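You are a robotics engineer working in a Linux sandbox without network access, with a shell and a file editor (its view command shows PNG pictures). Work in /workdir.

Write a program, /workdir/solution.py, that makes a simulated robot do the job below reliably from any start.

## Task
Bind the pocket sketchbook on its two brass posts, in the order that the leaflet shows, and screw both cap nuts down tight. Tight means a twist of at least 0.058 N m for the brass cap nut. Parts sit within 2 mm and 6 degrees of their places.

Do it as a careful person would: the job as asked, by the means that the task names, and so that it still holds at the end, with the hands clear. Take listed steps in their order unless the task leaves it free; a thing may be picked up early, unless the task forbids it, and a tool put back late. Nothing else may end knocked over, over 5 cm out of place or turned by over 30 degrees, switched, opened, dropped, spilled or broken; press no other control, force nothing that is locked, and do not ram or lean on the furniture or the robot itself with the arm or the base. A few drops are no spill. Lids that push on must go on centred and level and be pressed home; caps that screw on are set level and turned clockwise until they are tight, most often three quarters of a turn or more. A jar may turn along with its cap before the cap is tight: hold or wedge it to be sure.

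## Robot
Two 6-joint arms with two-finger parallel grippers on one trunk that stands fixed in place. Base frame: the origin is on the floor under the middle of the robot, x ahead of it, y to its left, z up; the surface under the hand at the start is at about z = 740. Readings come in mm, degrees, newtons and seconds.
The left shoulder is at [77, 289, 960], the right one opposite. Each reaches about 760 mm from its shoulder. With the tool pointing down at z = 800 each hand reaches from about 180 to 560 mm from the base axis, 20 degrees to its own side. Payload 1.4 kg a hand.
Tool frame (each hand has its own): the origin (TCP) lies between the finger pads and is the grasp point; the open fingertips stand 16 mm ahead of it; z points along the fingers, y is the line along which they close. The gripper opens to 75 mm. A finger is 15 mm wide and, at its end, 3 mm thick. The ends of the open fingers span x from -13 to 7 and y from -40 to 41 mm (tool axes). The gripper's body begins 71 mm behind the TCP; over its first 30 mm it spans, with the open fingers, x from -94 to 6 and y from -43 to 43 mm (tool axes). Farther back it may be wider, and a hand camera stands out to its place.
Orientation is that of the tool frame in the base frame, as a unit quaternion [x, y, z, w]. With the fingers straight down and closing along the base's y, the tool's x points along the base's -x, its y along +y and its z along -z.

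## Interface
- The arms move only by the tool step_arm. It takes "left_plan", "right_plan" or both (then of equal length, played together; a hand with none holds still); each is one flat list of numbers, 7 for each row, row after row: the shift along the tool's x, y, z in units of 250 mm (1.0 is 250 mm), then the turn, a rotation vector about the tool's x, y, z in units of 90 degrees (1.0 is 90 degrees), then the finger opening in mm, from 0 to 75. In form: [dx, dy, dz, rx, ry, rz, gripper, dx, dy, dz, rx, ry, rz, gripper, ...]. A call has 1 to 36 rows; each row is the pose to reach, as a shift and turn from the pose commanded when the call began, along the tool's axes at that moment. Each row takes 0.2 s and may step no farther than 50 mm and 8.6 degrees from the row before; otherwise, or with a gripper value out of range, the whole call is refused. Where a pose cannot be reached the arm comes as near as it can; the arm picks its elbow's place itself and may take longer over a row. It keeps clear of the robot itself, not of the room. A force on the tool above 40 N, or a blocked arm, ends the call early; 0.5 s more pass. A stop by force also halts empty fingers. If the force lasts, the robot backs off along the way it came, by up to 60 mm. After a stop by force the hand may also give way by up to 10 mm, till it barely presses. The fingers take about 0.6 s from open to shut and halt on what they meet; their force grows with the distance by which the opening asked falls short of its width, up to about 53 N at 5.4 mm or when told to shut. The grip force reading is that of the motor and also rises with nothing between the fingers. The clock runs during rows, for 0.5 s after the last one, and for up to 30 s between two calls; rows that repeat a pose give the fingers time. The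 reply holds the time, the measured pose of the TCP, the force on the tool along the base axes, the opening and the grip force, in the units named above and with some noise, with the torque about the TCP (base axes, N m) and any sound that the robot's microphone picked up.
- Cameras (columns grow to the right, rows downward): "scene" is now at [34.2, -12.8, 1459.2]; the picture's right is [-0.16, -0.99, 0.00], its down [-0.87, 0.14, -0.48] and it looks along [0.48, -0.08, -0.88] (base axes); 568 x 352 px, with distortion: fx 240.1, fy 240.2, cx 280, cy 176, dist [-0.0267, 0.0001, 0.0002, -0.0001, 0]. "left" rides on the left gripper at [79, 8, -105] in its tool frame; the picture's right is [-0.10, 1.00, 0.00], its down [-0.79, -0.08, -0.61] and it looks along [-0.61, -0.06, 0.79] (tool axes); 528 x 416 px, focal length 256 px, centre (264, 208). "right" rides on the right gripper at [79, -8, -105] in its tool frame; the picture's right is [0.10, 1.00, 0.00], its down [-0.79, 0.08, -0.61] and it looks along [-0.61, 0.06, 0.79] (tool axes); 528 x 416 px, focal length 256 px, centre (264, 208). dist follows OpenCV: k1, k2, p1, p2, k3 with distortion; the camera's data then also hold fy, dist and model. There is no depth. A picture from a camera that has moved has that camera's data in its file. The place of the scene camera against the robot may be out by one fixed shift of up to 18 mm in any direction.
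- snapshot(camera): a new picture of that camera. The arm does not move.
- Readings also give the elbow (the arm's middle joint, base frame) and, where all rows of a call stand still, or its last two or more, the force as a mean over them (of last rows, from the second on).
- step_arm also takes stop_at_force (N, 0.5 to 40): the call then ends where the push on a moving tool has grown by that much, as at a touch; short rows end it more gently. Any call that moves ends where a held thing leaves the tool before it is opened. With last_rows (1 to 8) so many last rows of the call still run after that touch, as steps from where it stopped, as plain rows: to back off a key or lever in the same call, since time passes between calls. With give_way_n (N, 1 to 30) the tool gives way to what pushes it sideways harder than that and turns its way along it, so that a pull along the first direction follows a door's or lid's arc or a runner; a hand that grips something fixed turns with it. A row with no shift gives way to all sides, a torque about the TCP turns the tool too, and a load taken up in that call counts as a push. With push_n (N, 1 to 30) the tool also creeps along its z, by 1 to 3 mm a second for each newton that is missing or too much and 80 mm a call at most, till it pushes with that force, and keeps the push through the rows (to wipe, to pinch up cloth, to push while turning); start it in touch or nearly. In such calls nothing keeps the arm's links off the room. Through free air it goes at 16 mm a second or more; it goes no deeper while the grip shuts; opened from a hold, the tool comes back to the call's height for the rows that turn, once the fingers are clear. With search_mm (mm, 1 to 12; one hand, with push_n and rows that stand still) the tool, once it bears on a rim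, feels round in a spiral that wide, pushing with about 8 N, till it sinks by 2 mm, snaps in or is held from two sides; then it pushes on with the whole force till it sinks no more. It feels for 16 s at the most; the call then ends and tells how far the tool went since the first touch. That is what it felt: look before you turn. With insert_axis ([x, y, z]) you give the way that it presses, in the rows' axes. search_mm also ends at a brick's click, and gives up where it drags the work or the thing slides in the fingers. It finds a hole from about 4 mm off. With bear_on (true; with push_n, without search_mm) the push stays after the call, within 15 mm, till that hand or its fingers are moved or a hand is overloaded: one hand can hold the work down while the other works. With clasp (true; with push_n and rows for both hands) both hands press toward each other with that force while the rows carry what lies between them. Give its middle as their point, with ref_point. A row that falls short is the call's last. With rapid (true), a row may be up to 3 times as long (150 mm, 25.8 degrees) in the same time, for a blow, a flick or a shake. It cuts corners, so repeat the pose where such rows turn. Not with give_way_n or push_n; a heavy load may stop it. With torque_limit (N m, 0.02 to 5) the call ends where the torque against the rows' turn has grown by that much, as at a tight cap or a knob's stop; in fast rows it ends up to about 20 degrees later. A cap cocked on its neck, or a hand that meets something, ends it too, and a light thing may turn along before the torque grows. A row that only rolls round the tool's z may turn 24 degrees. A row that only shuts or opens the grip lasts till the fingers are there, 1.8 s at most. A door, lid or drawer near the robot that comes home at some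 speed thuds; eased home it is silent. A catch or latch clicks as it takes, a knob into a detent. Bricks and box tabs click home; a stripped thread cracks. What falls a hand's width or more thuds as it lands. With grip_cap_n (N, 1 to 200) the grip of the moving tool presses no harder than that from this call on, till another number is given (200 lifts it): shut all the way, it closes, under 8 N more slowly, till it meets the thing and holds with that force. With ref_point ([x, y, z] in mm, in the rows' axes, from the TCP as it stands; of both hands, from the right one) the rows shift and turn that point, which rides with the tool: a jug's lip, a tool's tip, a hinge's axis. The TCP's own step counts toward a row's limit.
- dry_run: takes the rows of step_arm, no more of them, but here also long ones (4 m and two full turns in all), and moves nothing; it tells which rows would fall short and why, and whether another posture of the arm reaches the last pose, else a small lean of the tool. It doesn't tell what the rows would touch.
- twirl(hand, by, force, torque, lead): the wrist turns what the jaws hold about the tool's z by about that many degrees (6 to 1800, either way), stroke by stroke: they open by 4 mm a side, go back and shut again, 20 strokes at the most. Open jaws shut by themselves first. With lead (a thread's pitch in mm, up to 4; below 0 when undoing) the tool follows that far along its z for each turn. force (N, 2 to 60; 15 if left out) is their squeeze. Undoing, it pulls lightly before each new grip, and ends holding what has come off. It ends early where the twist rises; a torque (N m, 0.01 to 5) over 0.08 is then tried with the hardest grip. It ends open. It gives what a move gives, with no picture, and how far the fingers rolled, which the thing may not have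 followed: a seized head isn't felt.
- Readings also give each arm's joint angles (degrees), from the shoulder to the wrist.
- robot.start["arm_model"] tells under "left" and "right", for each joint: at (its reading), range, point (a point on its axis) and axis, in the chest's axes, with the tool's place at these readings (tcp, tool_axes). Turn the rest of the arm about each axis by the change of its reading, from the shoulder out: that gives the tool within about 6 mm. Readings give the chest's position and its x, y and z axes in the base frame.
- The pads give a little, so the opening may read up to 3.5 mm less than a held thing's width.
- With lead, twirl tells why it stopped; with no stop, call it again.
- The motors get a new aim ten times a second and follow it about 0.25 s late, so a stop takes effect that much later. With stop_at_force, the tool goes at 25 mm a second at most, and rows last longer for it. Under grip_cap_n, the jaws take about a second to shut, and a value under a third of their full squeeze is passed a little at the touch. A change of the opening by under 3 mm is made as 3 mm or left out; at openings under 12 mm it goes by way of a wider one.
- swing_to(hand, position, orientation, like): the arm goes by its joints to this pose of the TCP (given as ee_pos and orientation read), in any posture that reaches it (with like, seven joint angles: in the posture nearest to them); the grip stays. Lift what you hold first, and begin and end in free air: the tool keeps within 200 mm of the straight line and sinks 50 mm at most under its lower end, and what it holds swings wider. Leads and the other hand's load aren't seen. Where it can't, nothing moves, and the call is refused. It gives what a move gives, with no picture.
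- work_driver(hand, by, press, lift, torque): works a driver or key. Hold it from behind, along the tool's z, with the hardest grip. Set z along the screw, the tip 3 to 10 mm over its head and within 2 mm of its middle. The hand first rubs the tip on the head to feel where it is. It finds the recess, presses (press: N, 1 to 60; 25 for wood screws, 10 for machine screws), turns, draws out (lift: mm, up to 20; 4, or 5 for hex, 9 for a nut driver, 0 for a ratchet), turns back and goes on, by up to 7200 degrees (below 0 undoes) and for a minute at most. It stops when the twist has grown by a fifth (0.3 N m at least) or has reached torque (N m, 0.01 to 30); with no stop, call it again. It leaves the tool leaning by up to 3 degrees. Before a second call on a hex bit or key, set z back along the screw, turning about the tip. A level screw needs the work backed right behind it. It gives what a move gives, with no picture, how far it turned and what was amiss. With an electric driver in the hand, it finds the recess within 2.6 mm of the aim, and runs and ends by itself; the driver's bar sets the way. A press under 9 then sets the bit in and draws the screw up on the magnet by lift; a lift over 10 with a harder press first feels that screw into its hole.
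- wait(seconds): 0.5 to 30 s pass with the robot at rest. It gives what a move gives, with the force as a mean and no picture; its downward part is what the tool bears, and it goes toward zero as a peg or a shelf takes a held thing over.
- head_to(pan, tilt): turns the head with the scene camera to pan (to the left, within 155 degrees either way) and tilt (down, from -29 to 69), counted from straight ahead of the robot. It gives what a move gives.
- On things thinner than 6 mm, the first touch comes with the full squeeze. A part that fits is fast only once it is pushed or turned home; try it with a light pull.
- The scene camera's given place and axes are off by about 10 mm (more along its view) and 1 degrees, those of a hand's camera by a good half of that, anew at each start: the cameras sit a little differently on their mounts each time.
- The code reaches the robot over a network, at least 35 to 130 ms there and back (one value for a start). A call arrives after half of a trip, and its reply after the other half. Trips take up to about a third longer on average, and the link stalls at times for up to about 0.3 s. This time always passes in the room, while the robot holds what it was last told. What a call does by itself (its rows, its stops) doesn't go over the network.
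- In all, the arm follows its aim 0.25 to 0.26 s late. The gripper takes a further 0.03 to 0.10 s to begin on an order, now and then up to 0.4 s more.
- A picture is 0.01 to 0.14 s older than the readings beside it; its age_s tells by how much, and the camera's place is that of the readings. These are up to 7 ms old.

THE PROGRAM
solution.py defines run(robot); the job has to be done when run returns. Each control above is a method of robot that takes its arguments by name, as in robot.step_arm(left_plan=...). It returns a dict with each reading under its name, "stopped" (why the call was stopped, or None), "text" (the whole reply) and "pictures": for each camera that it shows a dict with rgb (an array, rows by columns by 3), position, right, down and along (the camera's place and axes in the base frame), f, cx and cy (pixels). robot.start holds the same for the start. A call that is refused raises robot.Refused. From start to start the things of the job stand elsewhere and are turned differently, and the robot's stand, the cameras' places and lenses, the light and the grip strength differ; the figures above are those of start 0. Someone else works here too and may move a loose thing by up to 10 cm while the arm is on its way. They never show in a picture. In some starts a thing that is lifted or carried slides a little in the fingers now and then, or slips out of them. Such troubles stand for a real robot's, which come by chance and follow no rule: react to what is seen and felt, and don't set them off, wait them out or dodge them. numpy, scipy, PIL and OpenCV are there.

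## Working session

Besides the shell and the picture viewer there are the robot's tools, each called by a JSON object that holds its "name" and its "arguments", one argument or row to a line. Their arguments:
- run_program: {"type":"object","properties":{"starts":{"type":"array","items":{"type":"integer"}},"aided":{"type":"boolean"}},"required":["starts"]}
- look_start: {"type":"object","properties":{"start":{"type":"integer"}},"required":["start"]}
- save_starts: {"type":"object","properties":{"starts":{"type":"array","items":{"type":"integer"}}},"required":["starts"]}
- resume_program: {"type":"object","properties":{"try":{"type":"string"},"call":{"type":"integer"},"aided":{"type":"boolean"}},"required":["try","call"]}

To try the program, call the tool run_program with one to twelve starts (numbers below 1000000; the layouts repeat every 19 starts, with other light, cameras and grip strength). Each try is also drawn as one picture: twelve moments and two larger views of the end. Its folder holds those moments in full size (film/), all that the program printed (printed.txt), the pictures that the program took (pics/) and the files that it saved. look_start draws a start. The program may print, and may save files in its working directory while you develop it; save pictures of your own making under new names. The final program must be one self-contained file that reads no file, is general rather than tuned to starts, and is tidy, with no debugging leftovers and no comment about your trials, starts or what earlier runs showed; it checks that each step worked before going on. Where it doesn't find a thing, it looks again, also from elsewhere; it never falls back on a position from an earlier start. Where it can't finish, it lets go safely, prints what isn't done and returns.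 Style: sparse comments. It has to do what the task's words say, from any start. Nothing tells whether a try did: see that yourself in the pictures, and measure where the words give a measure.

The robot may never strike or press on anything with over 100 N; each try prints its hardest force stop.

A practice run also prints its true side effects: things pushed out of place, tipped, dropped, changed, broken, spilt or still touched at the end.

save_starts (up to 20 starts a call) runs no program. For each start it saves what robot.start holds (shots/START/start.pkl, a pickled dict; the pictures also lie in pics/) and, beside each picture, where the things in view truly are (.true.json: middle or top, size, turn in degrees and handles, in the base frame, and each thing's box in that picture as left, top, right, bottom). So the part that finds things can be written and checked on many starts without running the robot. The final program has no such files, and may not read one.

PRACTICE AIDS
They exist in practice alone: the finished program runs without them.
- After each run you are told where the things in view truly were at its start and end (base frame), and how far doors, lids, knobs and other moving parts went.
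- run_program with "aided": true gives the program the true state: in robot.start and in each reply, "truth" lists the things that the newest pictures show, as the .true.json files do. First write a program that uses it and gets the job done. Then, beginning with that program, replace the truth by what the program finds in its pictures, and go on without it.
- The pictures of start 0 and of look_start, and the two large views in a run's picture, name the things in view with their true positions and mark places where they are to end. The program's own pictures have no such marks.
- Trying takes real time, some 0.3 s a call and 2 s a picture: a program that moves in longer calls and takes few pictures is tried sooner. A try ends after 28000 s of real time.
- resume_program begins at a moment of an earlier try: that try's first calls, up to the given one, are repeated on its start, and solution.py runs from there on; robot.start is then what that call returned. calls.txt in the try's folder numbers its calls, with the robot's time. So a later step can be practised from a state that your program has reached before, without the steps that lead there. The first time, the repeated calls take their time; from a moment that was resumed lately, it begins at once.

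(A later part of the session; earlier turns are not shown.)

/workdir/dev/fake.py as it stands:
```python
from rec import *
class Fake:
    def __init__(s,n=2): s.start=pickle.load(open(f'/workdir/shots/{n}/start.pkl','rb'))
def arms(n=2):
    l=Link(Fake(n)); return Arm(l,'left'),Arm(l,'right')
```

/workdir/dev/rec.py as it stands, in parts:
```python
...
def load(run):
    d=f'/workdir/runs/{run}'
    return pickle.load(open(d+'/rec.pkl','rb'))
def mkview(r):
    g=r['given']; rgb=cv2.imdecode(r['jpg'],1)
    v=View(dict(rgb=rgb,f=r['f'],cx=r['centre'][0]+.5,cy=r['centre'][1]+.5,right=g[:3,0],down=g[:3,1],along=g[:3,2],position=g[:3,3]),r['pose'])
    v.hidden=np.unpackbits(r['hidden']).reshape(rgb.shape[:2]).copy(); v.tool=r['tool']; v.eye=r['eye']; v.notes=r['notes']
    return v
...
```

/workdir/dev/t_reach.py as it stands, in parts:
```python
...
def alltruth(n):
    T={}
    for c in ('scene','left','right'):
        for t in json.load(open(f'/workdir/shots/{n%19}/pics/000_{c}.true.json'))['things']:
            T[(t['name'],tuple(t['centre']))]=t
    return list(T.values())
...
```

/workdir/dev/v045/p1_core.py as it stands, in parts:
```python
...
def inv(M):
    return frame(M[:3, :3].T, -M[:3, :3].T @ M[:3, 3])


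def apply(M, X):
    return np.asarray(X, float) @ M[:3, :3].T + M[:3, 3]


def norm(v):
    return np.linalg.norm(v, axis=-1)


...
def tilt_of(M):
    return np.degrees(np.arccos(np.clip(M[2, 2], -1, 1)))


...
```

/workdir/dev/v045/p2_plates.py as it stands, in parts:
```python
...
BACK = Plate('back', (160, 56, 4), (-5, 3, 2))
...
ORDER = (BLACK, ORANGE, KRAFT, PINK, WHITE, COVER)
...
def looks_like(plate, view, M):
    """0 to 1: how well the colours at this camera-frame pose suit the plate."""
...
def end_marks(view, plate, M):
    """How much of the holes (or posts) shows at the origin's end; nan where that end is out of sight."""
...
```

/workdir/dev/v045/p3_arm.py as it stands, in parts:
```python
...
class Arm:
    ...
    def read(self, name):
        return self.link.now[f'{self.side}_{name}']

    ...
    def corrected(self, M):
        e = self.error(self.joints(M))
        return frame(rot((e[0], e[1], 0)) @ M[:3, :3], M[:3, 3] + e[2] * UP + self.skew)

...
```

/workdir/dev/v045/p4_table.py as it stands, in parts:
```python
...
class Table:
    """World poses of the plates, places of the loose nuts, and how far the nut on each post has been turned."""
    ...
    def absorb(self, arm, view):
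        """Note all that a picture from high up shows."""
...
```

```bash
cd /workdir/dev && cat > t_first.py <<'E'
# cache the sightings of every recorded first survey
from fake import *
import re,builtins,p4_table
from multiprocessing import Pool
cv2.setNumThreads(1)
builtins.LOG=lambda *a:None
def runs():
    out={}
    for d in sorted(glob.glob('/workdir/runs/0[2-9]*_start*')):
        if int(d.split('/')[-1][:3])<26 or not os.path.exists(d+'/rec.pkl') or not os.path.exists(d+'/log.txt'): continue
        if 'calibrate' in open(d+'/log.txt').read(300): out[int(d.split('start')[1])]=d.split('/')[-1]
    return out
def views(run):
    f=f'/workdir/tmp/first/{run}.views'
    if os.path.exists(f): return pickle.load(open(f,'rb'))
    L=open(f'/workdir/runs/{run}/log.txt').read().split('\n'); R=load(run)
    last=int(next(l for l in L if ' nuts ' in l).split()[0][1:]); skip=set()
    for l in L:
        if ' calibrate ' in l:
            k=int(l.split()[0][1:]); skip.add(k)
            if float(l.split()[4])<=.86: skip.add(k+1)
    V=[R[i] for i in range(last+1) if i not in skip]; pickle.dump(V,open(f,'wb')); return V
def one(a):
    n,run=a
    A=dict(zip(('left','right'),arms(n%19))); T=Table(); out=[]
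    for k,r in enumerate(views(run)):
        v=mkview(r); a=A[r['side']]; a.eye=v.eye; v.pose=a.corrected(v.tool)@a.eye; m=len(T.seen); T.absorb(a,v)
        for s in T.seen[m:]:
            M=inv(v.pose)@s.pose
            out.append(dict(name=s.plate.name,pose=s.pose,weight=s.weight,way=s.way,side=a.side,middle=s.middle,view=k,marks=end_marks(v,s.plate,M),like=looks_like(s.plate,v,M),dist=norm(apply(M,(s.plate.mid,0,0)))))
    pickle.dump((out,T.spots),open(f'/workdir/tmp/first/{n}.seen','wb'))
if __name__=='__main__':
    os.makedirs('/workdir/tmp/first',exist_ok=True)
    r=runs(); print(len(r),sorted(r),flush=True)
    with Pool(2) as p: p.map(one,list(r.items()),1)
E
export OMP_NUM_THREADS=1 OPENBLAS_NUM_THREADS=1; time timeout 570 python3 t_first.py; ls ../tmp/first/*.seen | wc -l
```

```text
75 [0, 1, 2, 3, 4, 5, 6, 7, 8, 9, 10, 11, 12, 13, 14, 15, 16, 17, 18, 19, 20, 22, 23, 26, 27, 29, 31, 32, 34, 35, 38, 41, 43, 44, 46, 47, 48, 49, 50, 51, 52, 53, 57, 63, 76, 77, 78, 80, 82, 83, 84, 86, 89, 92, 93, 94, 95, 96, 97, 98, 99, 100, 101, 102, 103, 104, 105, 106, 107, 108, 109, 110, 111, 112, 113]
70
real	9m30.013s
user	0m0.355s
sys	0m0.070s
```

```bash
cd /workdir/dev && pkill -f t_first.py; export OMP_NUM_THREADS=1 OPENBLAS_NUM_THREADS=1; python3 - <<'E'
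from t_first import *
for n,run in runs().items():
    if not os.path.exists(f'/workdir/tmp/first/{n}.seen'): one((n,run))
E
cat > t_first2.py <<'E'
from fake import *
from t_reach import alltruth
import builtins
builtins.LOG=lambda *a:None
P={p.name:p for p in (BACK,)+ORDER}
def data():
    for f in sorted(glob.glob('/workdir/tmp/first/*.seen'),key=lambda f:int(f.split('/')[-1][:-5])):
        n=int(f.split('/')[-1][:-5]); S,spots=pickle.load(open(f,'rb'))
        tr={('back' if t['name']=='sketchbook back' else t['name']):np.array(t['centre']) for t in alltruth(n)}
        for s in S:
            near=min((k for k in P if k in tr),key=lambda k:norm((tr[k]-s['middle'])[:2]))
            d=(tr[near]-s['middle'])[:2]
            s['is']=near if abs(d[0])<55 and abs(d[1])<40 else None
        yield n,S,tr
if __name__=='__main__':
    D=list(data()); A=[s for _,S,_ in D for s in S]
    for name in P:
        for lab,f in (('true',lambda s:s['is']==name),('other',lambda s:s['is'] not in (None,name)),('false',lambda s:s['is'] is None and abs(s['middle'][2]-755)<45 and abs(s['middle'][1])<560 and s['middle'][0]<680)):
            a=[s for s in A if s['name']==name and f(s)]
            if not a: continue
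            m=np.array([s['marks'] for s in a]); q=lambda v:np.nanpercentile(v,(5,25,50,75,95)).round(2)
            print(name[:5],lab,len(a),'w',q([s['weight'] for s in a]),'marks',q(m),'nan %.2f'%np.isnan(m).mean(),'z',q([s['middle'][2]-755 for s in a]).round(),'tilt',q([tilt_of(s['pose']) for s in a]).round())
E
python3 t_first2.py 2>&1 | grep -v Warn | sed 's/  */ /g'
```

```text
back true 656 w [0.28 0.4 0.48 0.61 0.76] marks [0.06 0.86 0.94 0.98 1. ] nan 0.23 z [-21. -14. -12. -10. -5.] tilt [0. 0. 1. 1. 5.]
back false 27 w [0.24 0.27 0.3 0.37 0.47] marks [0.05 0.13 0.19 0.75 0.9 ] nan 0.74 z [-19. -12. -7. -3. 0.] tilt [1. 1. 2. 2. 7.]
black true 137 w [0.35 0.54 0.64 0.71 0.79] marks [0.48 0.87 1. 1. 1. ] nan 0.16 z [ 4. 7. 8. 10. 14.] tilt [0. 0. 1. 1. 4.]
black other 2 w [0.35 0.36 0.38 0.4 0.42] marks [0.2 0.2 0.2 0.2 0.2] nan 0.50 z [16. 20. 25. 30. 34.] tilt [2. 2. 3. 4. 5.]
black false 98 w [0.26 0.34 0.41 0.46 0.53] marks [0.07 0.27 0.4 0.53 0.73] nan 0.14 z [-12. 0. 9. 18. 31.] tilt [0. 1. 1. 2. 4.]
orang true 355 w [0.26 0.41 0.49 0.58 0.71] marks [0. 0.73 0.97 1. 1. ] nan 0.10 z [-1. 3. 4. 5. 10.] tilt [0. 0. 1. 1. 4.]
orang other 105 w [0.24 0.32 0.38 0.42 0.48] marks [0.14 0.67 1. 1. 1. ] nan 0.02 z [-0. 6. 7. 8. 9.] tilt [0. 0. 0. 1. 3.]
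orang false 13 w [0.21 0.25 0.31 0.34 0.55] marks [0.23 0.4 0.43 0.47 0.49] nan 0.46 z [-1. 4. 5. 16. 28.] tilt [0. 1. 1. 1. 5.]
kraft true 179 w [0.27 0.46 0.53 0.61 0.69] marks [0.33 0.84 1. 1. 1. ] nan 0.05 z [ 5. 7. 8. 9. 10.] tilt [0. 0. 0. 1. 2.]
kraft other 262 w [0.21 0.29 0.33 0.38 0.44] marks [0.31 0.83 0.97 1. 1. ] nan 0.06 z [ 1. 3. 4. 6. 13.] tilt [0. 0. 1. 1. 3.]
kraft false 38 w [0.2 0.31 0.35 0.4 0.48] marks [0. 0.23 0.4 0.47 0.53] nan 0.39 z [-13. 4. 12. 21. 36.] tilt [1. 1. 1. 2. 4.]
pink true 400 w [0.29 0.44 0.54 0.63 0.77] marks [0. 0.33 0.9 1. 1. ] nan 0.12 z [-4. 1. 3. 4. 7.] tilt [0. 0. 1. 2. 4.]
pink false 4 w [0.34 0.39 0.47 0.54 0.54] marks [0.43 0.43 0.43 0.43 0.43] nan 0.75 z [ 5. 5. 5. 13. 33.] tilt [1. 1. 1. 3. 6.]
white true 376 w [0.37 0.48 0.59 0.68 0.78] marks [0.59 0.9 0.97 1. 1. ] nan 0.27 z [ 3. 8. 9. 11. 15.] tilt [0. 0. 1. 1. 3.]
white other 10 w [0.27 0.31 0.37 0.41 0.48] marks [0.38 0.82 0.95 0.97 0.99] nan 0.20 z [-4. 3. 3. 4. 8.] tilt [0. 1. 1. 2. 2.]
white false 48 w [0.16 0.22 0.28 0.36 0.54] marks [0. 0.2 0.4 0.51 0.97] nan 0.33 z [-15. 4. 9. 11. 20.] tilt [0. 1. 2. 3. 7.]
paint true 346 w [0.3 0.44 0.53 0.62 0.73] marks [0.37 0.83 1. 1. 1. ] nan 0.10 z [-7. 2. 3. 4. 9.] tilt [0. 0. 1. 1. 5.]
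paint other 8 w [0.25 0.27 0.3 0.33 0.38] marks [0. 0.02 0.07 0.22 0.49] nan 0.00 z [-7. -3. -1. 5. 7.] tilt [2. 2. 3. 3. 5.]
paint false 31 w [0.14 0.17 0.25 0.3 0.47] marks [0. 0. 0.27 0.33 0.55] nan 0.42 z [-18. -9. 3. 7. 20.] tilt [1. 2. 3. 4. 5.]
```

```bash
cd /workdir; ls dev; wc -l dev/p*.py; cat dev/p4_table.py
```

```text
base0.py
build.py
cal0.py
col.py
devhooks.py
ed.py
expA.py
fake.py
finger.py
kin.py
lg.sh
mont.py
old
p1_core.py
p2_plates.py
p3_arm.py
p4_table.py
p5_binder.py
p6_nuts.py
rec.py
rec2.py
t_axis.py
t_body.py
t_body2.py
t_body3.py
t_body4.py
t_body5.py
t_book.py
t_coarse.py
t_crowd.py
t_far.py
t_far2.py
t_first.py
t_first2.py
t_holes.py
t_j.py
t_move.py
t_nut.py
t_nutpics.py
t_plan.py
t_post.py
t_pull.py
t_reach.py
t_spot.py
t_table.py
t_thread.py
t_touch.py
t_turns.py
v035
v039
v042
v045
x_body.py
x_body2.py
x_drop.py
x_fric.py
x_nut1.py
x_nut2.py
x_nut3.py
x_nut4.py
x_nut5.py
x_nut6.py
x_nut7.py
x_nut8.py
x_nutpics.py
x_pick.py
x_reach.py
x_retight.py
x_stack.py
x_survey.py
x_thread.py
   238 dev/p1_core.py
   295 dev/p2_plates.py
   294 dev/p3_arm.py
   242 dev/p4_table.py
   503 dev/p5_binder.py
   439 dev/p6_nuts.py
  2011 total
from p3_arm import *  # dev
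# ---------------------------------------------------------------- what lies where

BOARD_SIZE, BOARD_LEAD, RIB_X, CELL = (300., 250.), 33., 48., 4.


def corners(M, x0, x1, half):
    return apply(M, [(x0, -half, 0), (x1, -half, 0), (x1, half, 0), (x0, half, 0)])[:, :2]


class Table:
    """World poses of the plates, places of the loose nuts, and how far the nut on each post has been turned."""

    def __init__(self):
        self.stack, self.places, self.nuts = [BACK], {}, []
        self.boards, self.ribs, self.known = [], [], []
        self.seen, self.spots, self.no_nuts, self.unseen = [], [], [], set()
        self.turns, self.tight = {}, set()

    def height(self):
        return TABLE + sum(plate.thick for plate in self.stack)

    def book(self):
        return levelled(self.places[BACK], self.height())

    def bare(self):
        return [side for side in (1, -1) if side not in self.turns]

    def nut(self, side):
        """Where the nut on a post should be by now, in the book's frame."""
        sunk = np.inf if side in self.tight else PITCH * self.turns[side] / 360
        return np.array([0, side * POST_Y, max(NUT_START - sunk, NUT_HALF)])

    def heads(self, M):
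        """Outline of what stands over the book at this camera-frame pose: bare posts and nuts."""
        nuts = [nut_outline(M @ shift(*X)) + np.r_[X, [0] * 6] for X in map(self.nut, self.turns)]
        return np.vstack([posts(POST_TOP - self.height(), self.bare())(M)] + nuts)

    def end_edges(self, M):
        """The lower edges of the layers at the end of the book that faces a camera."""
        rows, eye, z = [np.zeros((0, 9))], inv(M)[0, 3], 0
        for plate in self.stack[::-1]:
            z -= plate.thick
            rows += [line((x, -24, z), (x, 24, z), (out, 0, 0), 6)
                     for x, out in ((-HOLE_IN, -1), (plate.end, 1)) if out * (eye - x) > 30]
        return np.vstack(rows)

    def loose(self):
        return [plate for plate in ORDER if plate not in self.stack]

    def middle(self, plate):
        return apply(self.places[plate], (plate.mid, 0, 0))

    def floor(self, X, margin=0.):
        on_board = any((abs(apply(inv(B), X)[:2]) < np.array(BOARD_SIZE) / 2 + margin).all() for B in self.boards)
        return BOARD if on_board else TABLE

    def span(self, sign):
        """How far to one side a hand may go and still be over the boards, clear of the furniture."""
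        return max((sign * B[1, 3] + 35 for B in self.boards), default=320.)

    def rest(self, plate, W):
        """Height of the face of a plate that lies flat at this pose."""
        X = apply(W, (plate.mid, 0, 0))
        if plate is self.stack[-1]:
            return self.height()
        if not self.boards or any(norm((X - M[:3, 3])[:2]) < 30 for M in self.ribs) and X[2] - plate.thick > RIBS - 7:
            return RIBS + plate.thick
        return self.floor(X) + plate.thick

    def lies_flat(self, plate, W):
        X = apply(W, (plate.mid, 0, 0))
        on_book = plate is not BACK and norm((X - self.middle(BACK))[:2]) < 50
        return tilt_of(W) < 4.5 and abs(X[2] - self.rest(plate, W)) < 7 and not on_book

    def outline(self, plate):
        return corners(self.places[plate], -HOLE_IN, plate.box[:, 0].max(), plate.width / 2).astype(np.float32)

    def lies_on_another(self, plate):
        """Whether a plate overlaps another by much, or may hide one that was not found."""
        return plate is not BACK and any(
            other in self.unseen or cv2.intersectConvexConvex(self.outline(plate), self.outline(other))[0] > 2500
            for other in self.places if other is not plate)

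    def over_posts(self, W):
        miss = twist(inv(self.book()) @ W)
        return norm(miss[:2]) < 8 and abs(miss[5]) < 12

    def absorb(self, arm, view):
        """Note all that a picture from high up shows."""
        centre = view.on_level((view.centre[0], view.centre[1] - 70), RIBS)[:2]
        wanted = self.loose()[:1] if self.boards else []
        searches = [(plate, (*centre, RIBS + plate.thick - 6 * bool(self.boards)), 270) for plate in self.loose()]
        searches += [(plate, apply(self.book(), (BACK.mid, 0, 15)), 90) for plate in wanted]
        searches.append((self.stack[-1], (*centre, self.height()), 270))
        found = [(quality * (.3 + .7 * looks_like(plate, view, M)), plate, M, way, quality)
                 for plate, *where in searches
                 for quality, M, way in spot(view, plate, *where, bool(self.boards), plate in wanted)]
        sure = [(plate, M) for score, plate, M, _, quality in found
                if quality > .88 and score > .6 and norm(M[:3, 3]) < 480]
        if sure and not self.boards:
            arm.level_by(view, *[(M, self.rest(plate, view.pose @ M)) for plate, M in sure])
            self.match_arms(arm, view, [M for plate, M in sure if plate is BACK])
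        for score, plate, M, way, _ in found:
            NOTE(view, 'seen', M=M, rows=plate.model)  # dev
            weight = score / (1 + (norm(apply(M, (plate.mid, 0, 0))) / 450) ** 4)
            if self.boards and plate in self.loose():
                weight *= .2 + .8 * ramp(np.nan_to_num(end_marks(view, plate, M), nan=.6), .5, .85)
            self.seen.append(SimpleNamespace(plate=plate, pose=view.pose @ M, weight=weight, way=way, arm=arm,
                                             middle=apply(view.pose @ M, (plate.mid, 0, 0))))
        self.spots += [(score / (1 + (norm(X - view.pose[:3, 3]) / 520) ** 4), X, len(self.spots))
                       for score, X in brass_spots(view)]

    def match_arms(self, arm, view, backs):
        """Shift this arm's readings so that it sees the back where the other arm saw it."""
        theirs = [s for s in self.seen if s.plate is BACK and s.arm is not arm and s.weight > .4]
        if theirs and backs and not arm.skew.any() and not theirs[0].arm.skew.any():
            ours = apply(view.pose @ backs[0], (BACK.mid, 0, 0))
            gap = (max(theirs, key=lambda s: s.weight).middle - ours) * (1, 1, 0)
            LOG('skew', arm.side, gap)  # dev
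            if norm(gap) < 60:
                arm.skew, view.pose = gap, shift(*gap) @ view.pose

    def resolve(self):
        """Share the sightings out among the plates; gives those that were not found."""
        plates, groups = self.stack[-1:] + self.loose(), []
        for s in sorted(self.seen, key=lambda s: -s.weight):
            group = min(groups, key=lambda g: norm((g[0].middle - s.middle)[:2]), default=None)
            if group and norm((group[0].middle - s.middle)[:2]) < 45:
                group.append(s)
            elif abs(s.middle[2] - RIBS) < 45 and abs(s.middle[1]) < 560 and s.middle[0] < 680:
                groups.append([s])
        votes = np.array([[sum(s.weight for s in group if s.plate is plate) for plate in plates]
                          for group in groups]).reshape(-1, len(plates))
        merit = votes / (votes.max(1, keepdims=True) + .3)
        for i, group in enumerate(groups):
            merit[i] *= [self.likelihood(plate, group[0].middle, groups) for plate in plates]
        missing = set(plates)
        for i, j in zip(*linear_sum_assignment(-merit)):
            if merit[i, j] > .25:
                plate = plates[j]
                LOG('  found', plate.name, groups[i][0].middle.round(), merit[i, j])  # dev
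                members = [s for s in groups[i] if s.plate is plate]
                W = members[0].pose
                if sum(s.weight * s.way * (s.pose[:3, 0] @ W[:3, 0]) for s in members) < 0:
                    W = plate.reversed(W)
                self.put(plate, W)
                missing.remove(plate)
        if not missing and not self.boards:
            self.lay_boards()
        self.unseen = missing - set(self.stack)
        return missing

    def likelihood(self, plate, X, groups):
        """At first the loose plates lie side by side; later a plate is near the boards, most likely where it was."""
        if self.boards:
            moved = norm((X - self.middle(BACK if plate in self.stack else plate))[:2])
            near = ramp(moved, 190, 130) if plate in self.stack else ramp(self.inside(X), -150, -30)
            return near * (1.5 if moved < 30 else 1)
        beside = any((abs(abs(g[0].middle - X)[:2] - (0, 85)) < (55, 25)).all() for g in groups)
        return 1 if plate is BACK or beside else .4

    def inside(self, X):
        return cv2.pointPolygonTest(self.known, tuple(X[:2]), True)

    def put(self, plate, W):
        """Note a plate's pose; a layer of the book stays the way round that it was."""
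        if plate in self.stack[1:] and W[:3, 0] @ self.places[BACK][:3, 0] < 0:
            W = plate.reversed(W)
        if plate in self.stack:
            self.places[BACK] = levelled(W, TABLE + BACK.thick)
        elif self.boards and not self.lies_flat(plate, W):
            self.places[plate] = W
        else:
            self.places[plate] = levelled(W, self.rest(plate, W))
        return W

    def lay_boards(self):
        """The parts lie side by side toward the far end of their two boards."""
        plates = sorted(ORDER, key=lambda plate: self.middle(plate)[1])
        for three in (plates[:3], plates[3:]):
            yaw = np.median([wrap(2 * yaw_of(self.places[plate])) / 2 for plate in three])
            M = flat(*np.median([self.middle(plate) for plate in three], 0)[:2], BOARD, yaw)
            self.boards.append(M @ shift(-BOARD_LEAD))
            self.ribs += [M @ shift(y=y) for y in (-85, 0, 85)]
            self.known.append(corners(self.boards[-1], -BOARD_SIZE[0] / 2, BOARD_SIZE[0] / 2, BOARD_SIZE[1] / 2))
        self.known.append(corners(self.places[BACK], -HOLE_IN, BACK.end, BACK.width / 2))
        self.known = cv2.convexHull(np.vstack(self.known).astype(np.float32))

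    def resolve_nuts(self):
        """List the likely places of loose nuts; tells whether enough of them showed clearly."""
        groups = []
        for score, X, source in sorted(self.spots, key=lambda s: -s[0]):
            group = next((g for g in groups if norm(g[1] - X) < 45 and source not in g[2]), None)
            if group:
                group[0] += score ** 3 / 2
                group[2].append(source)
            else:
                groups.append([score ** 3, X, [source]])
        for group in groups:
            X = group[1]
            if self.boards:
                group[0] *= ramp(self.inside(X), -170, -60) * ramp(X[0] - max(B[0, 3] for B in self.boards), 200, 130)
                group[0] *= group[0] > .2 or self.inside(X) > -20
            if any((abs(abs(apply(inv(M), X)[:2]) - (RIB_X, 0)) < (16, 32)).all() for M in self.ribs):
                group[0] *= .3
            group[0] *= .4 ** sum(norm((X - P)[:2]) < 30 for P in self.no_nuts)
            for plate, W in self.places.items():
                if (abs(apply(inv(W), X)[:2] - (plate.mid, 0)) < (plate.length / 2, plate.width / 2)).all():
                    group[0] *= .1
        groups.sort(key=lambda g: -g[0])
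        LOG('nuts', *['%.2f@%d,%d' % (g[0], *g[1][:2]) for g in groups[:6]])  # dev
        self.nuts = [np.r_[X[:2], self.floor(X) + NUT_HALF] for score, X, _ in groups[:5] if score > .05]
        return sum(score > .3 for score, _, _ in groups) >= len(self.bare())

    def relief(self, ignored):
        """Height map of everything but one thing, and the map of the ground known to be table."""
        z, known = np.full((400, 400), TABLE, np.float32), np.zeros((400, 400), np.uint8)
        shapes = [(corners(B, -BOARD_SIZE[0] / 2, BOARD_SIZE[0] / 2, BOARD_SIZE[1] / 2), BOARD) for B in self.boards]
        shapes += [(corners(M, -60, 60, 20), RIBS) for M in self.ribs]
        shapes += [(self.outline(plate), self.height() + 12 * (not self.loose()) if plate is BACK else W[2, 3])
                   for plate, W in self.places.items() if plate is not ignored]
        shapes += [(corners(self.book(), -8, 8, POST_Y + 8), POST_TOP + 9)] * (ignored is not BACK)
        shapes += [(corners(shift(*X), -9, 9, 9), X[2] + NUT_R)
                   for X in self.nuts[:len(self.bare())] if X is not ignored]
        for shape, height in sorted(shapes, key=lambda item: item[1]):
            cv2.fillConvexPoly(z, cells(shape), height)
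        cv2.fillConvexPoly(known, cells(self.known), 1)
        return z, grown(known, 12)


def cells(points):
    return ((np.asarray(points)[..., :2] + (400, 800)) / CELL).round().astype(np.int32)


def grown(grid, margin):
    return cv2.dilate(grid, round_kernel(margin / CELL))


def under(grid, points):
    at = np.clip(cells(points), 0, 399)
    return grid[at[..., 1], at[..., 0]]
```

```bash
cd /workdir; cat dev/t_first.py; echo ------; cat dev/t_first2.py; echo -----
```

```text
# cache the sightings of every recorded first survey
from fake import *
import re,builtins,p4_table
from multiprocessing import Pool
cv2.setNumThreads(1)
builtins.LOG=lambda *a:None
def runs():
    out={}
    for d in sorted(glob.glob('/workdir/runs/0[2-9]*_start*')):
        if int(d.split('/')[-1][:3])<26 or not os.path.exists(d+'/rec.pkl') or not os.path.exists(d+'/log.txt'): continue
        if 'calibrate' in open(d+'/log.txt').read(300): out[int(d.split('start')[1])]=d.split('/')[-1]
    return out
def views(run):
    f=f'/workdir/tmp/first/{run}.views'
    if os.path.exists(f): return pickle.load(open(f,'rb'))
    L=open(f'/workdir/runs/{run}/log.txt').read().split('\n'); R=load(run)
    last=int(next(l for l in L if ' nuts ' in l).split()[0][1:]); skip=set()
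    for l in L:
        if ' calibrate ' in l:
            k=int(l.split()[0][1:]); skip.add(k)
            if float(l.split()[4])<=.86: skip.add(k+1)
    V=[R[i] for i in range(last+1) if i not in skip]; pickle.dump(V,open(f,'wb')); return V
def one(a):
    n,run=a
    A=dict(zip(('left','right'),arms(n%19))); T=Table(); out=[]
    for k,r in enumerate(views(run)):
        v=mkview(r); a=A[r['side']]; a.eye=v.eye; v.pose=a.corrected(v.tool)@a.eye; m=len(T.seen); T.absorb(a,v)
        for s in T.seen[m:]:
            M=inv(v.pose)@s.pose
            out.append(dict(name=s.plate.name,pose=s.pose,weight=s.weight,way=s.way,side=a.side,middle=s.middle,view=k,marks=end_marks(v,s.plate,M),like=looks_like(s.plate,v,M),dist=norm(apply(M,(s.plate.mid,0,0)))))
    pickle.dump((out,T.spots),open(f'/workdir/tmp/first/{n}.seen','wb'))
if __name__=='__main__':
    os.makedirs('/workdir/tmp/first',exist_ok=True)
    r=runs(); print(len(r),sorted(r),flush=True)
    with Pool(2) as p: p.map(one,list(r.items()),1)
------
from fake import *
from t_reach import alltruth
import builtins
builtins.LOG=lambda *a:None
P={p.name:p for p in (BACK,)+ORDER}
def data():
    for f in sorted(glob.glob('/workdir/tmp/first/*.seen'),key=lambda f:int(f.split('/')[-1][:-5])):
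        n=int(f.split('/')[-1][:-5]); S,spots=pickle.load(open(f,'rb'))
        tr={('back' if t['name']=='sketchbook back' else t['name']):np.array(t['centre']) for t in alltruth(n)}
        for s in S:
            near=min((k for k in P if k in tr),key=lambda k:norm((tr[k]-s['middle'])[:2]))
            d=(tr[near]-s['middle'])[:2]
            s['is']=near if abs(d[0])<55 and abs(d[1])<40 else None
        yield n,S,tr
if __name__=='__main__':
    D=list(data()); A=[s for _,S,_ in D for s in S]
    for name in P:
        for lab,f in (('true',lambda s:s['is']==name),('other',lambda s:s['is'] not in (None,name)),('false',lambda s:s['is'] is None and abs(s['middle'][2]-755)<45 and abs(s['middle'][1])<560 and s['middle'][0]<680)):
            a=[s for s in A if s['name']==name and f(s)]
            if not a: continue
            m=np.array([s['marks'] for s in a]); q=lambda v:np.nanpercentile(v,(5,25,50,75,95)).round(2)
            print(name[:5],lab,len(a),'w',q([s['weight'] for s in a]),'marks',q(m),'nan %.2f'%np.isnan(m).mean(),'z',q([s['middle'][2]-755 for s in a]).round(),'tilt',q([tilt_of(s['pose']) for s in a]).round())
-----
```

```bash
cd /workdir; sed -n 1,175p dev/p5_binder.py
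```

```text
from p4_table import *  # dev
# ---------------------------------------------------------------- stacking

STATIONS = ((270, 320, 950, 0, 0), (350, 300, 950, 0, 16), (330, 40, 930, 0, 16), (260, 60, 950, 0, 0))
MORE_STATIONS = ((260, 380, 890, 10, -8), (420, 380, 890, 15, 16), (380, 210, 890, -15, 12), (400, 110, 890, -35, 20),
                 (260, 150, 890, -30, -8))
BOOK_PLACE = flat(350, 0, TABLE + BACK.thick, 10)
PLATE_FORCE, GRIP_PLACES = 32., (30, 50, 70, 90, 110, 135)
THREAD, TRAIL, SWAY = 8., 14., 2 * np.sin(np.arange(19) * np.pi / 3)
PLAY = np.array([.5, .5, 0, 0, 0, 1.7])


def tip_drop(lean):
    """How far the fingertips reach under the TCP."""
    return max(FINGER[[0, 1, 4]] @ (np.sin(np.radians(lean)), 0, np.cos(np.radians(lean))))


def grasp(plate, x, yaw, lean, below):
    """Tool pose in the plate's frame, with the fingertips this far below its underside."""
    return hand_pose(x, 0, tip_drop(lean) - plate.thick - below, yaw, lean)


class Stacker:
    def __init__(self, robot):
        self.link, self.table = Link(robot), Table()
        self.arms = [Arm(self.link, side) for side in ('left', 'right')]
        self.idle_steps, self.chance = 0, np.random.default_rng(0)

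    def whim(self):
        """A random cost that grows while nothing is gained, so that a failed plan is not simply repeated."""
        return self.chance.random() * np.clip(self.idle_steps - 2, 0, 5)

    def other(self, arm):
        return self.arms[arm is self.arms[0]]

    def rise(self, arm):
        here = arm.pose()
        if here[2, 3] < CARRY - 5:
            arm.go(arm.reachable(shift(z=CARRY - here[2, 3]) @ here), 20, 10)

    def park(self, arm):
        home = hand_pose(230, arm.sign * 400, 930)
        if norm((home - arm.pose())[:3, 3]) > 20:
            self.rise(arm)
            arm.go(home, within=12)

    def travel(self, arm, goal, within=4.):
        """Go to a pose over the tops of the things, with the other arm out of the way."""
        if norm((goal - self.other(arm).pose())[:2, 3]) < 330 and not self.other(arm).holding_down:
            self.park(self.other(arm))
        here = arm.pose()
        if norm((goal - here)[:2, 3]) > 25 or abs(wrap(yaw_of(goal) - yaw_of(here))) > 12:
            self.rise(arm)
            if goal[2, 3] < CARRY - 5:
                arm.go(arm.reachable(shift(z=CARRY - goal[2, 3]) @ goal), within=10)
        arm.go(goal, within=within)

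    def survey(self):
        """Look the table over from above till every part is found, or at least the one needed next."""
        table = self.table
        table.seen, table.spots = [], []
        for stations in (STATIONS, MORE_STATIONS):
            for arm in self.arms:
                self.park(self.other(arm))
                arm.grip = 75.
                for x, y, z, yaw, lean in stations[::arm.sign]:
                    station = hand_pose(x, arm.sign * min(y, table.span(arm.sign)), z, arm.sign * yaw, lean)
                    self.travel(arm, arm.reachable(station), 10)
                    view = arm.look()
                    if not arm.calibrated:
                        view = arm.calibrate(view)
                    if arm.calibrated:
                        table.absorb(arm, view)
            missing = table.resolve()
            if table.resolve_nuts() and not missing and all(arm.calibrated for arm in self.arms):
                return
        if not table.boards or missing & set(table.loose()[:1]) or not all(arm.calibrated for arm in self.arms):
            raise Trouble('not all the parts were found')

    def see(self, arm, plate, radius):
        """Measure a plate in view, or the book's top for the back; gives its pose as this arm has to take it."""
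        table, view = self.table, arm.look()
        if plate is BACK and len(table.stack) > 1:
            return self.find_book(arm, view, view.hidden, radius, 1.5) @ shift(z=TABLE + BACK.thick - table.height())
        guess = table.places[plate]
        quality, M, way = settle(view, plate, guess, radius)
        if quality < .9:
            found = [settle(view, plate, guess, radius, leaning=True)]
            found += spot(view, plate, apply(guess, (plate.mid, 0, 0)), 130, leaning=True)[:1] if quality < .75 else []
            quality, M, way = max([(quality, M, way)] + found, key=lambda f: f[0])
        NOTE(view, 'see', M=M, rows=plate.model)  # dev
        LOG('see', plate.name, quality, way, twist(inv(guess) @ view.pose @ M))  # dev
        if quality < .6:
            raise Trouble(f'the {plate.name} is not where it was')
        if plate in table.loose()[:1]:
            M = self.find_posts(arm, view, plate, M)
        if quality > .75 and table.lies_flat(plate, view.pose @ M):
            arm.level_by(view, (M, table.rest(plate, view.pose @ M)))
        return table.put(plate, view.pose @ M)

    def find_posts(self, arm, view, plate, M):
        """If the posts stand through the plate at this camera-frame pose, note the book there and refine the pose."""
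        table = self.table
        if norm((view.pose @ M - table.book())[:2, 3]) > 150:
            return M
        table.stack.append(plate)
        quality, N = self.fit_book(arm, view, view.hidden, levelled(view.pose @ M, table.height()), 14, 1.5)
        tips = apply(N, [(0, side * POST_Y, POST_TOP - table.height() - 2) for side in (1, -1)])
        table.stack.pop()
        LOG('posts?', quality, view.sample(yellowness(view), view.pixels(tips)))  # dev
        if quality < .8 or view.sample(yellowness(view), view.pixels(tips)).min() < .9:
            return M
        table.put(BACK, view.pose @ N)
        return N

    def check_load(self, arm, view, radius=0):
        """Measure how the load sits in the fingers."""
        plate = arm.load
        if not arm.holds():
            raise Trouble(f'the {plate.name} has slipped out')
        if plate is NUT:
            return self.check_nut(arm, view, 2 if radius else .05)
        M, found = view.fit(arm.held, plate.model, 4, (2, 2, 2, 2, 3, 1))
        if radius or share(found) < .8:
            tries = [(M, found)]
            for pitch in (0, -6, 6, -14, 14):
                pivot = shift(*apply(inv(arm.held) @ inv(arm.eye), (0, 0, 10)))
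                poses = [arm.held @ pivot @ turn(y=pitch + d) @ inv(pivot) @ shift(x)
                         for d in (-2, 2) for x in (-5, 0, 5)]
                tries.append(view.fit(view.align(poses, plate.model[::2], 10), plate.model, 4, (3, 3, 3, 3, 4, 1.5)))
                if share(tries[-1][1]) > .85:
                    break
            M, found = max(tries, key=lambda t: share(t[1]))
        NOTE(view, 'held', M=M, rows=plate.model, found=found)  # dev
        if radius or share(found) < .85 or norm(twist(inv(arm.held) @ M)) > .8: LOG('held', share(found), twist(inv(arm.held) @ M))  # dev
        if share(found) < .55:
            raise Trouble(f'the {plate.name} does not sit right in the fingers')
        arm.held = M

    @staticmethod
    def check_nut(arm, view, play):
        starts = [arm.held @ shift(x) for x in (0, -2.5, 2.5)]
        fits = [view.fit(M, nut_outline, 3, (3, .3, play, .1, .1, .1), plain=3) for M in starts]
        M, found = max(fits, key=lambda f: np.nansum(f[1]) - norm((f[0] - arm.held)[:3, 3]))
        NOTE(view, 'held', M=M, rows=nut_outline(M), found=found)  # dev
        LOG('held nut', share(found), np.isfinite(found).sum(), (arm.eye @ M)[:3, 3], 'free', (arm.eye @ view.fit(M, nut_outline, 3, (9, .3, 9, .1, .1, .1), plain=3)[0])[:3, 3])  # dev
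        if share(found) > .6:
            arm.held = M

    def pick(self, arm, plate, G):
        """Take a plate, or the book by its back, by the long edges; gives False if it lies elsewhere than planned."""
        table = self.table
        W = planned = table.places[plate]
        single = plate is not BACK or len(table.stack) == 1
        over = shift(z=0 if single else table.height() - W[2, 3])
        arm.grip = 75.
        for back, radius in ((75, 24), (30, 8)):
            self.travel(arm, arm.reachable(W @ over @ G @ shift(z=-back)))
            W = self.see(arm, plate, radius)
            moved = twist(inv(planned) @ W)
            if norm(moved[:2]) > 30 or abs(moved[5]) > 10 or arm.access(W @ G) < -2:
                return False
        if plate is not BACK and table.over_posts(W) and self.seat(arm, plate, W):
            return False
        arm.go(W @ G @ shift(z=-12), 15, 3)
        arm.move(W @ G, 4)
        LOG('down', twist(inv(W @ G) @ arm.pose()), arm.read('wrist_force'))  # dev
        for gap in (10, 4):
            if (arm.pose() - W @ G)[2, 3] > 3:
                arm.fingers(plate.width + gap)
                arm.move(W @ G, 4)
                LOG('down', gap, twist(inv(W @ G) @ arm.pose()), arm.read('wrist_force'), arm.read('opening'), tilt_of(W))  # dev
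        width = arm.fingers(0., PLATE_FORCE)
        LOG('width', width, arm.read('finger_force'))  # dev
        if abs(width - plate.width) > 4:
```

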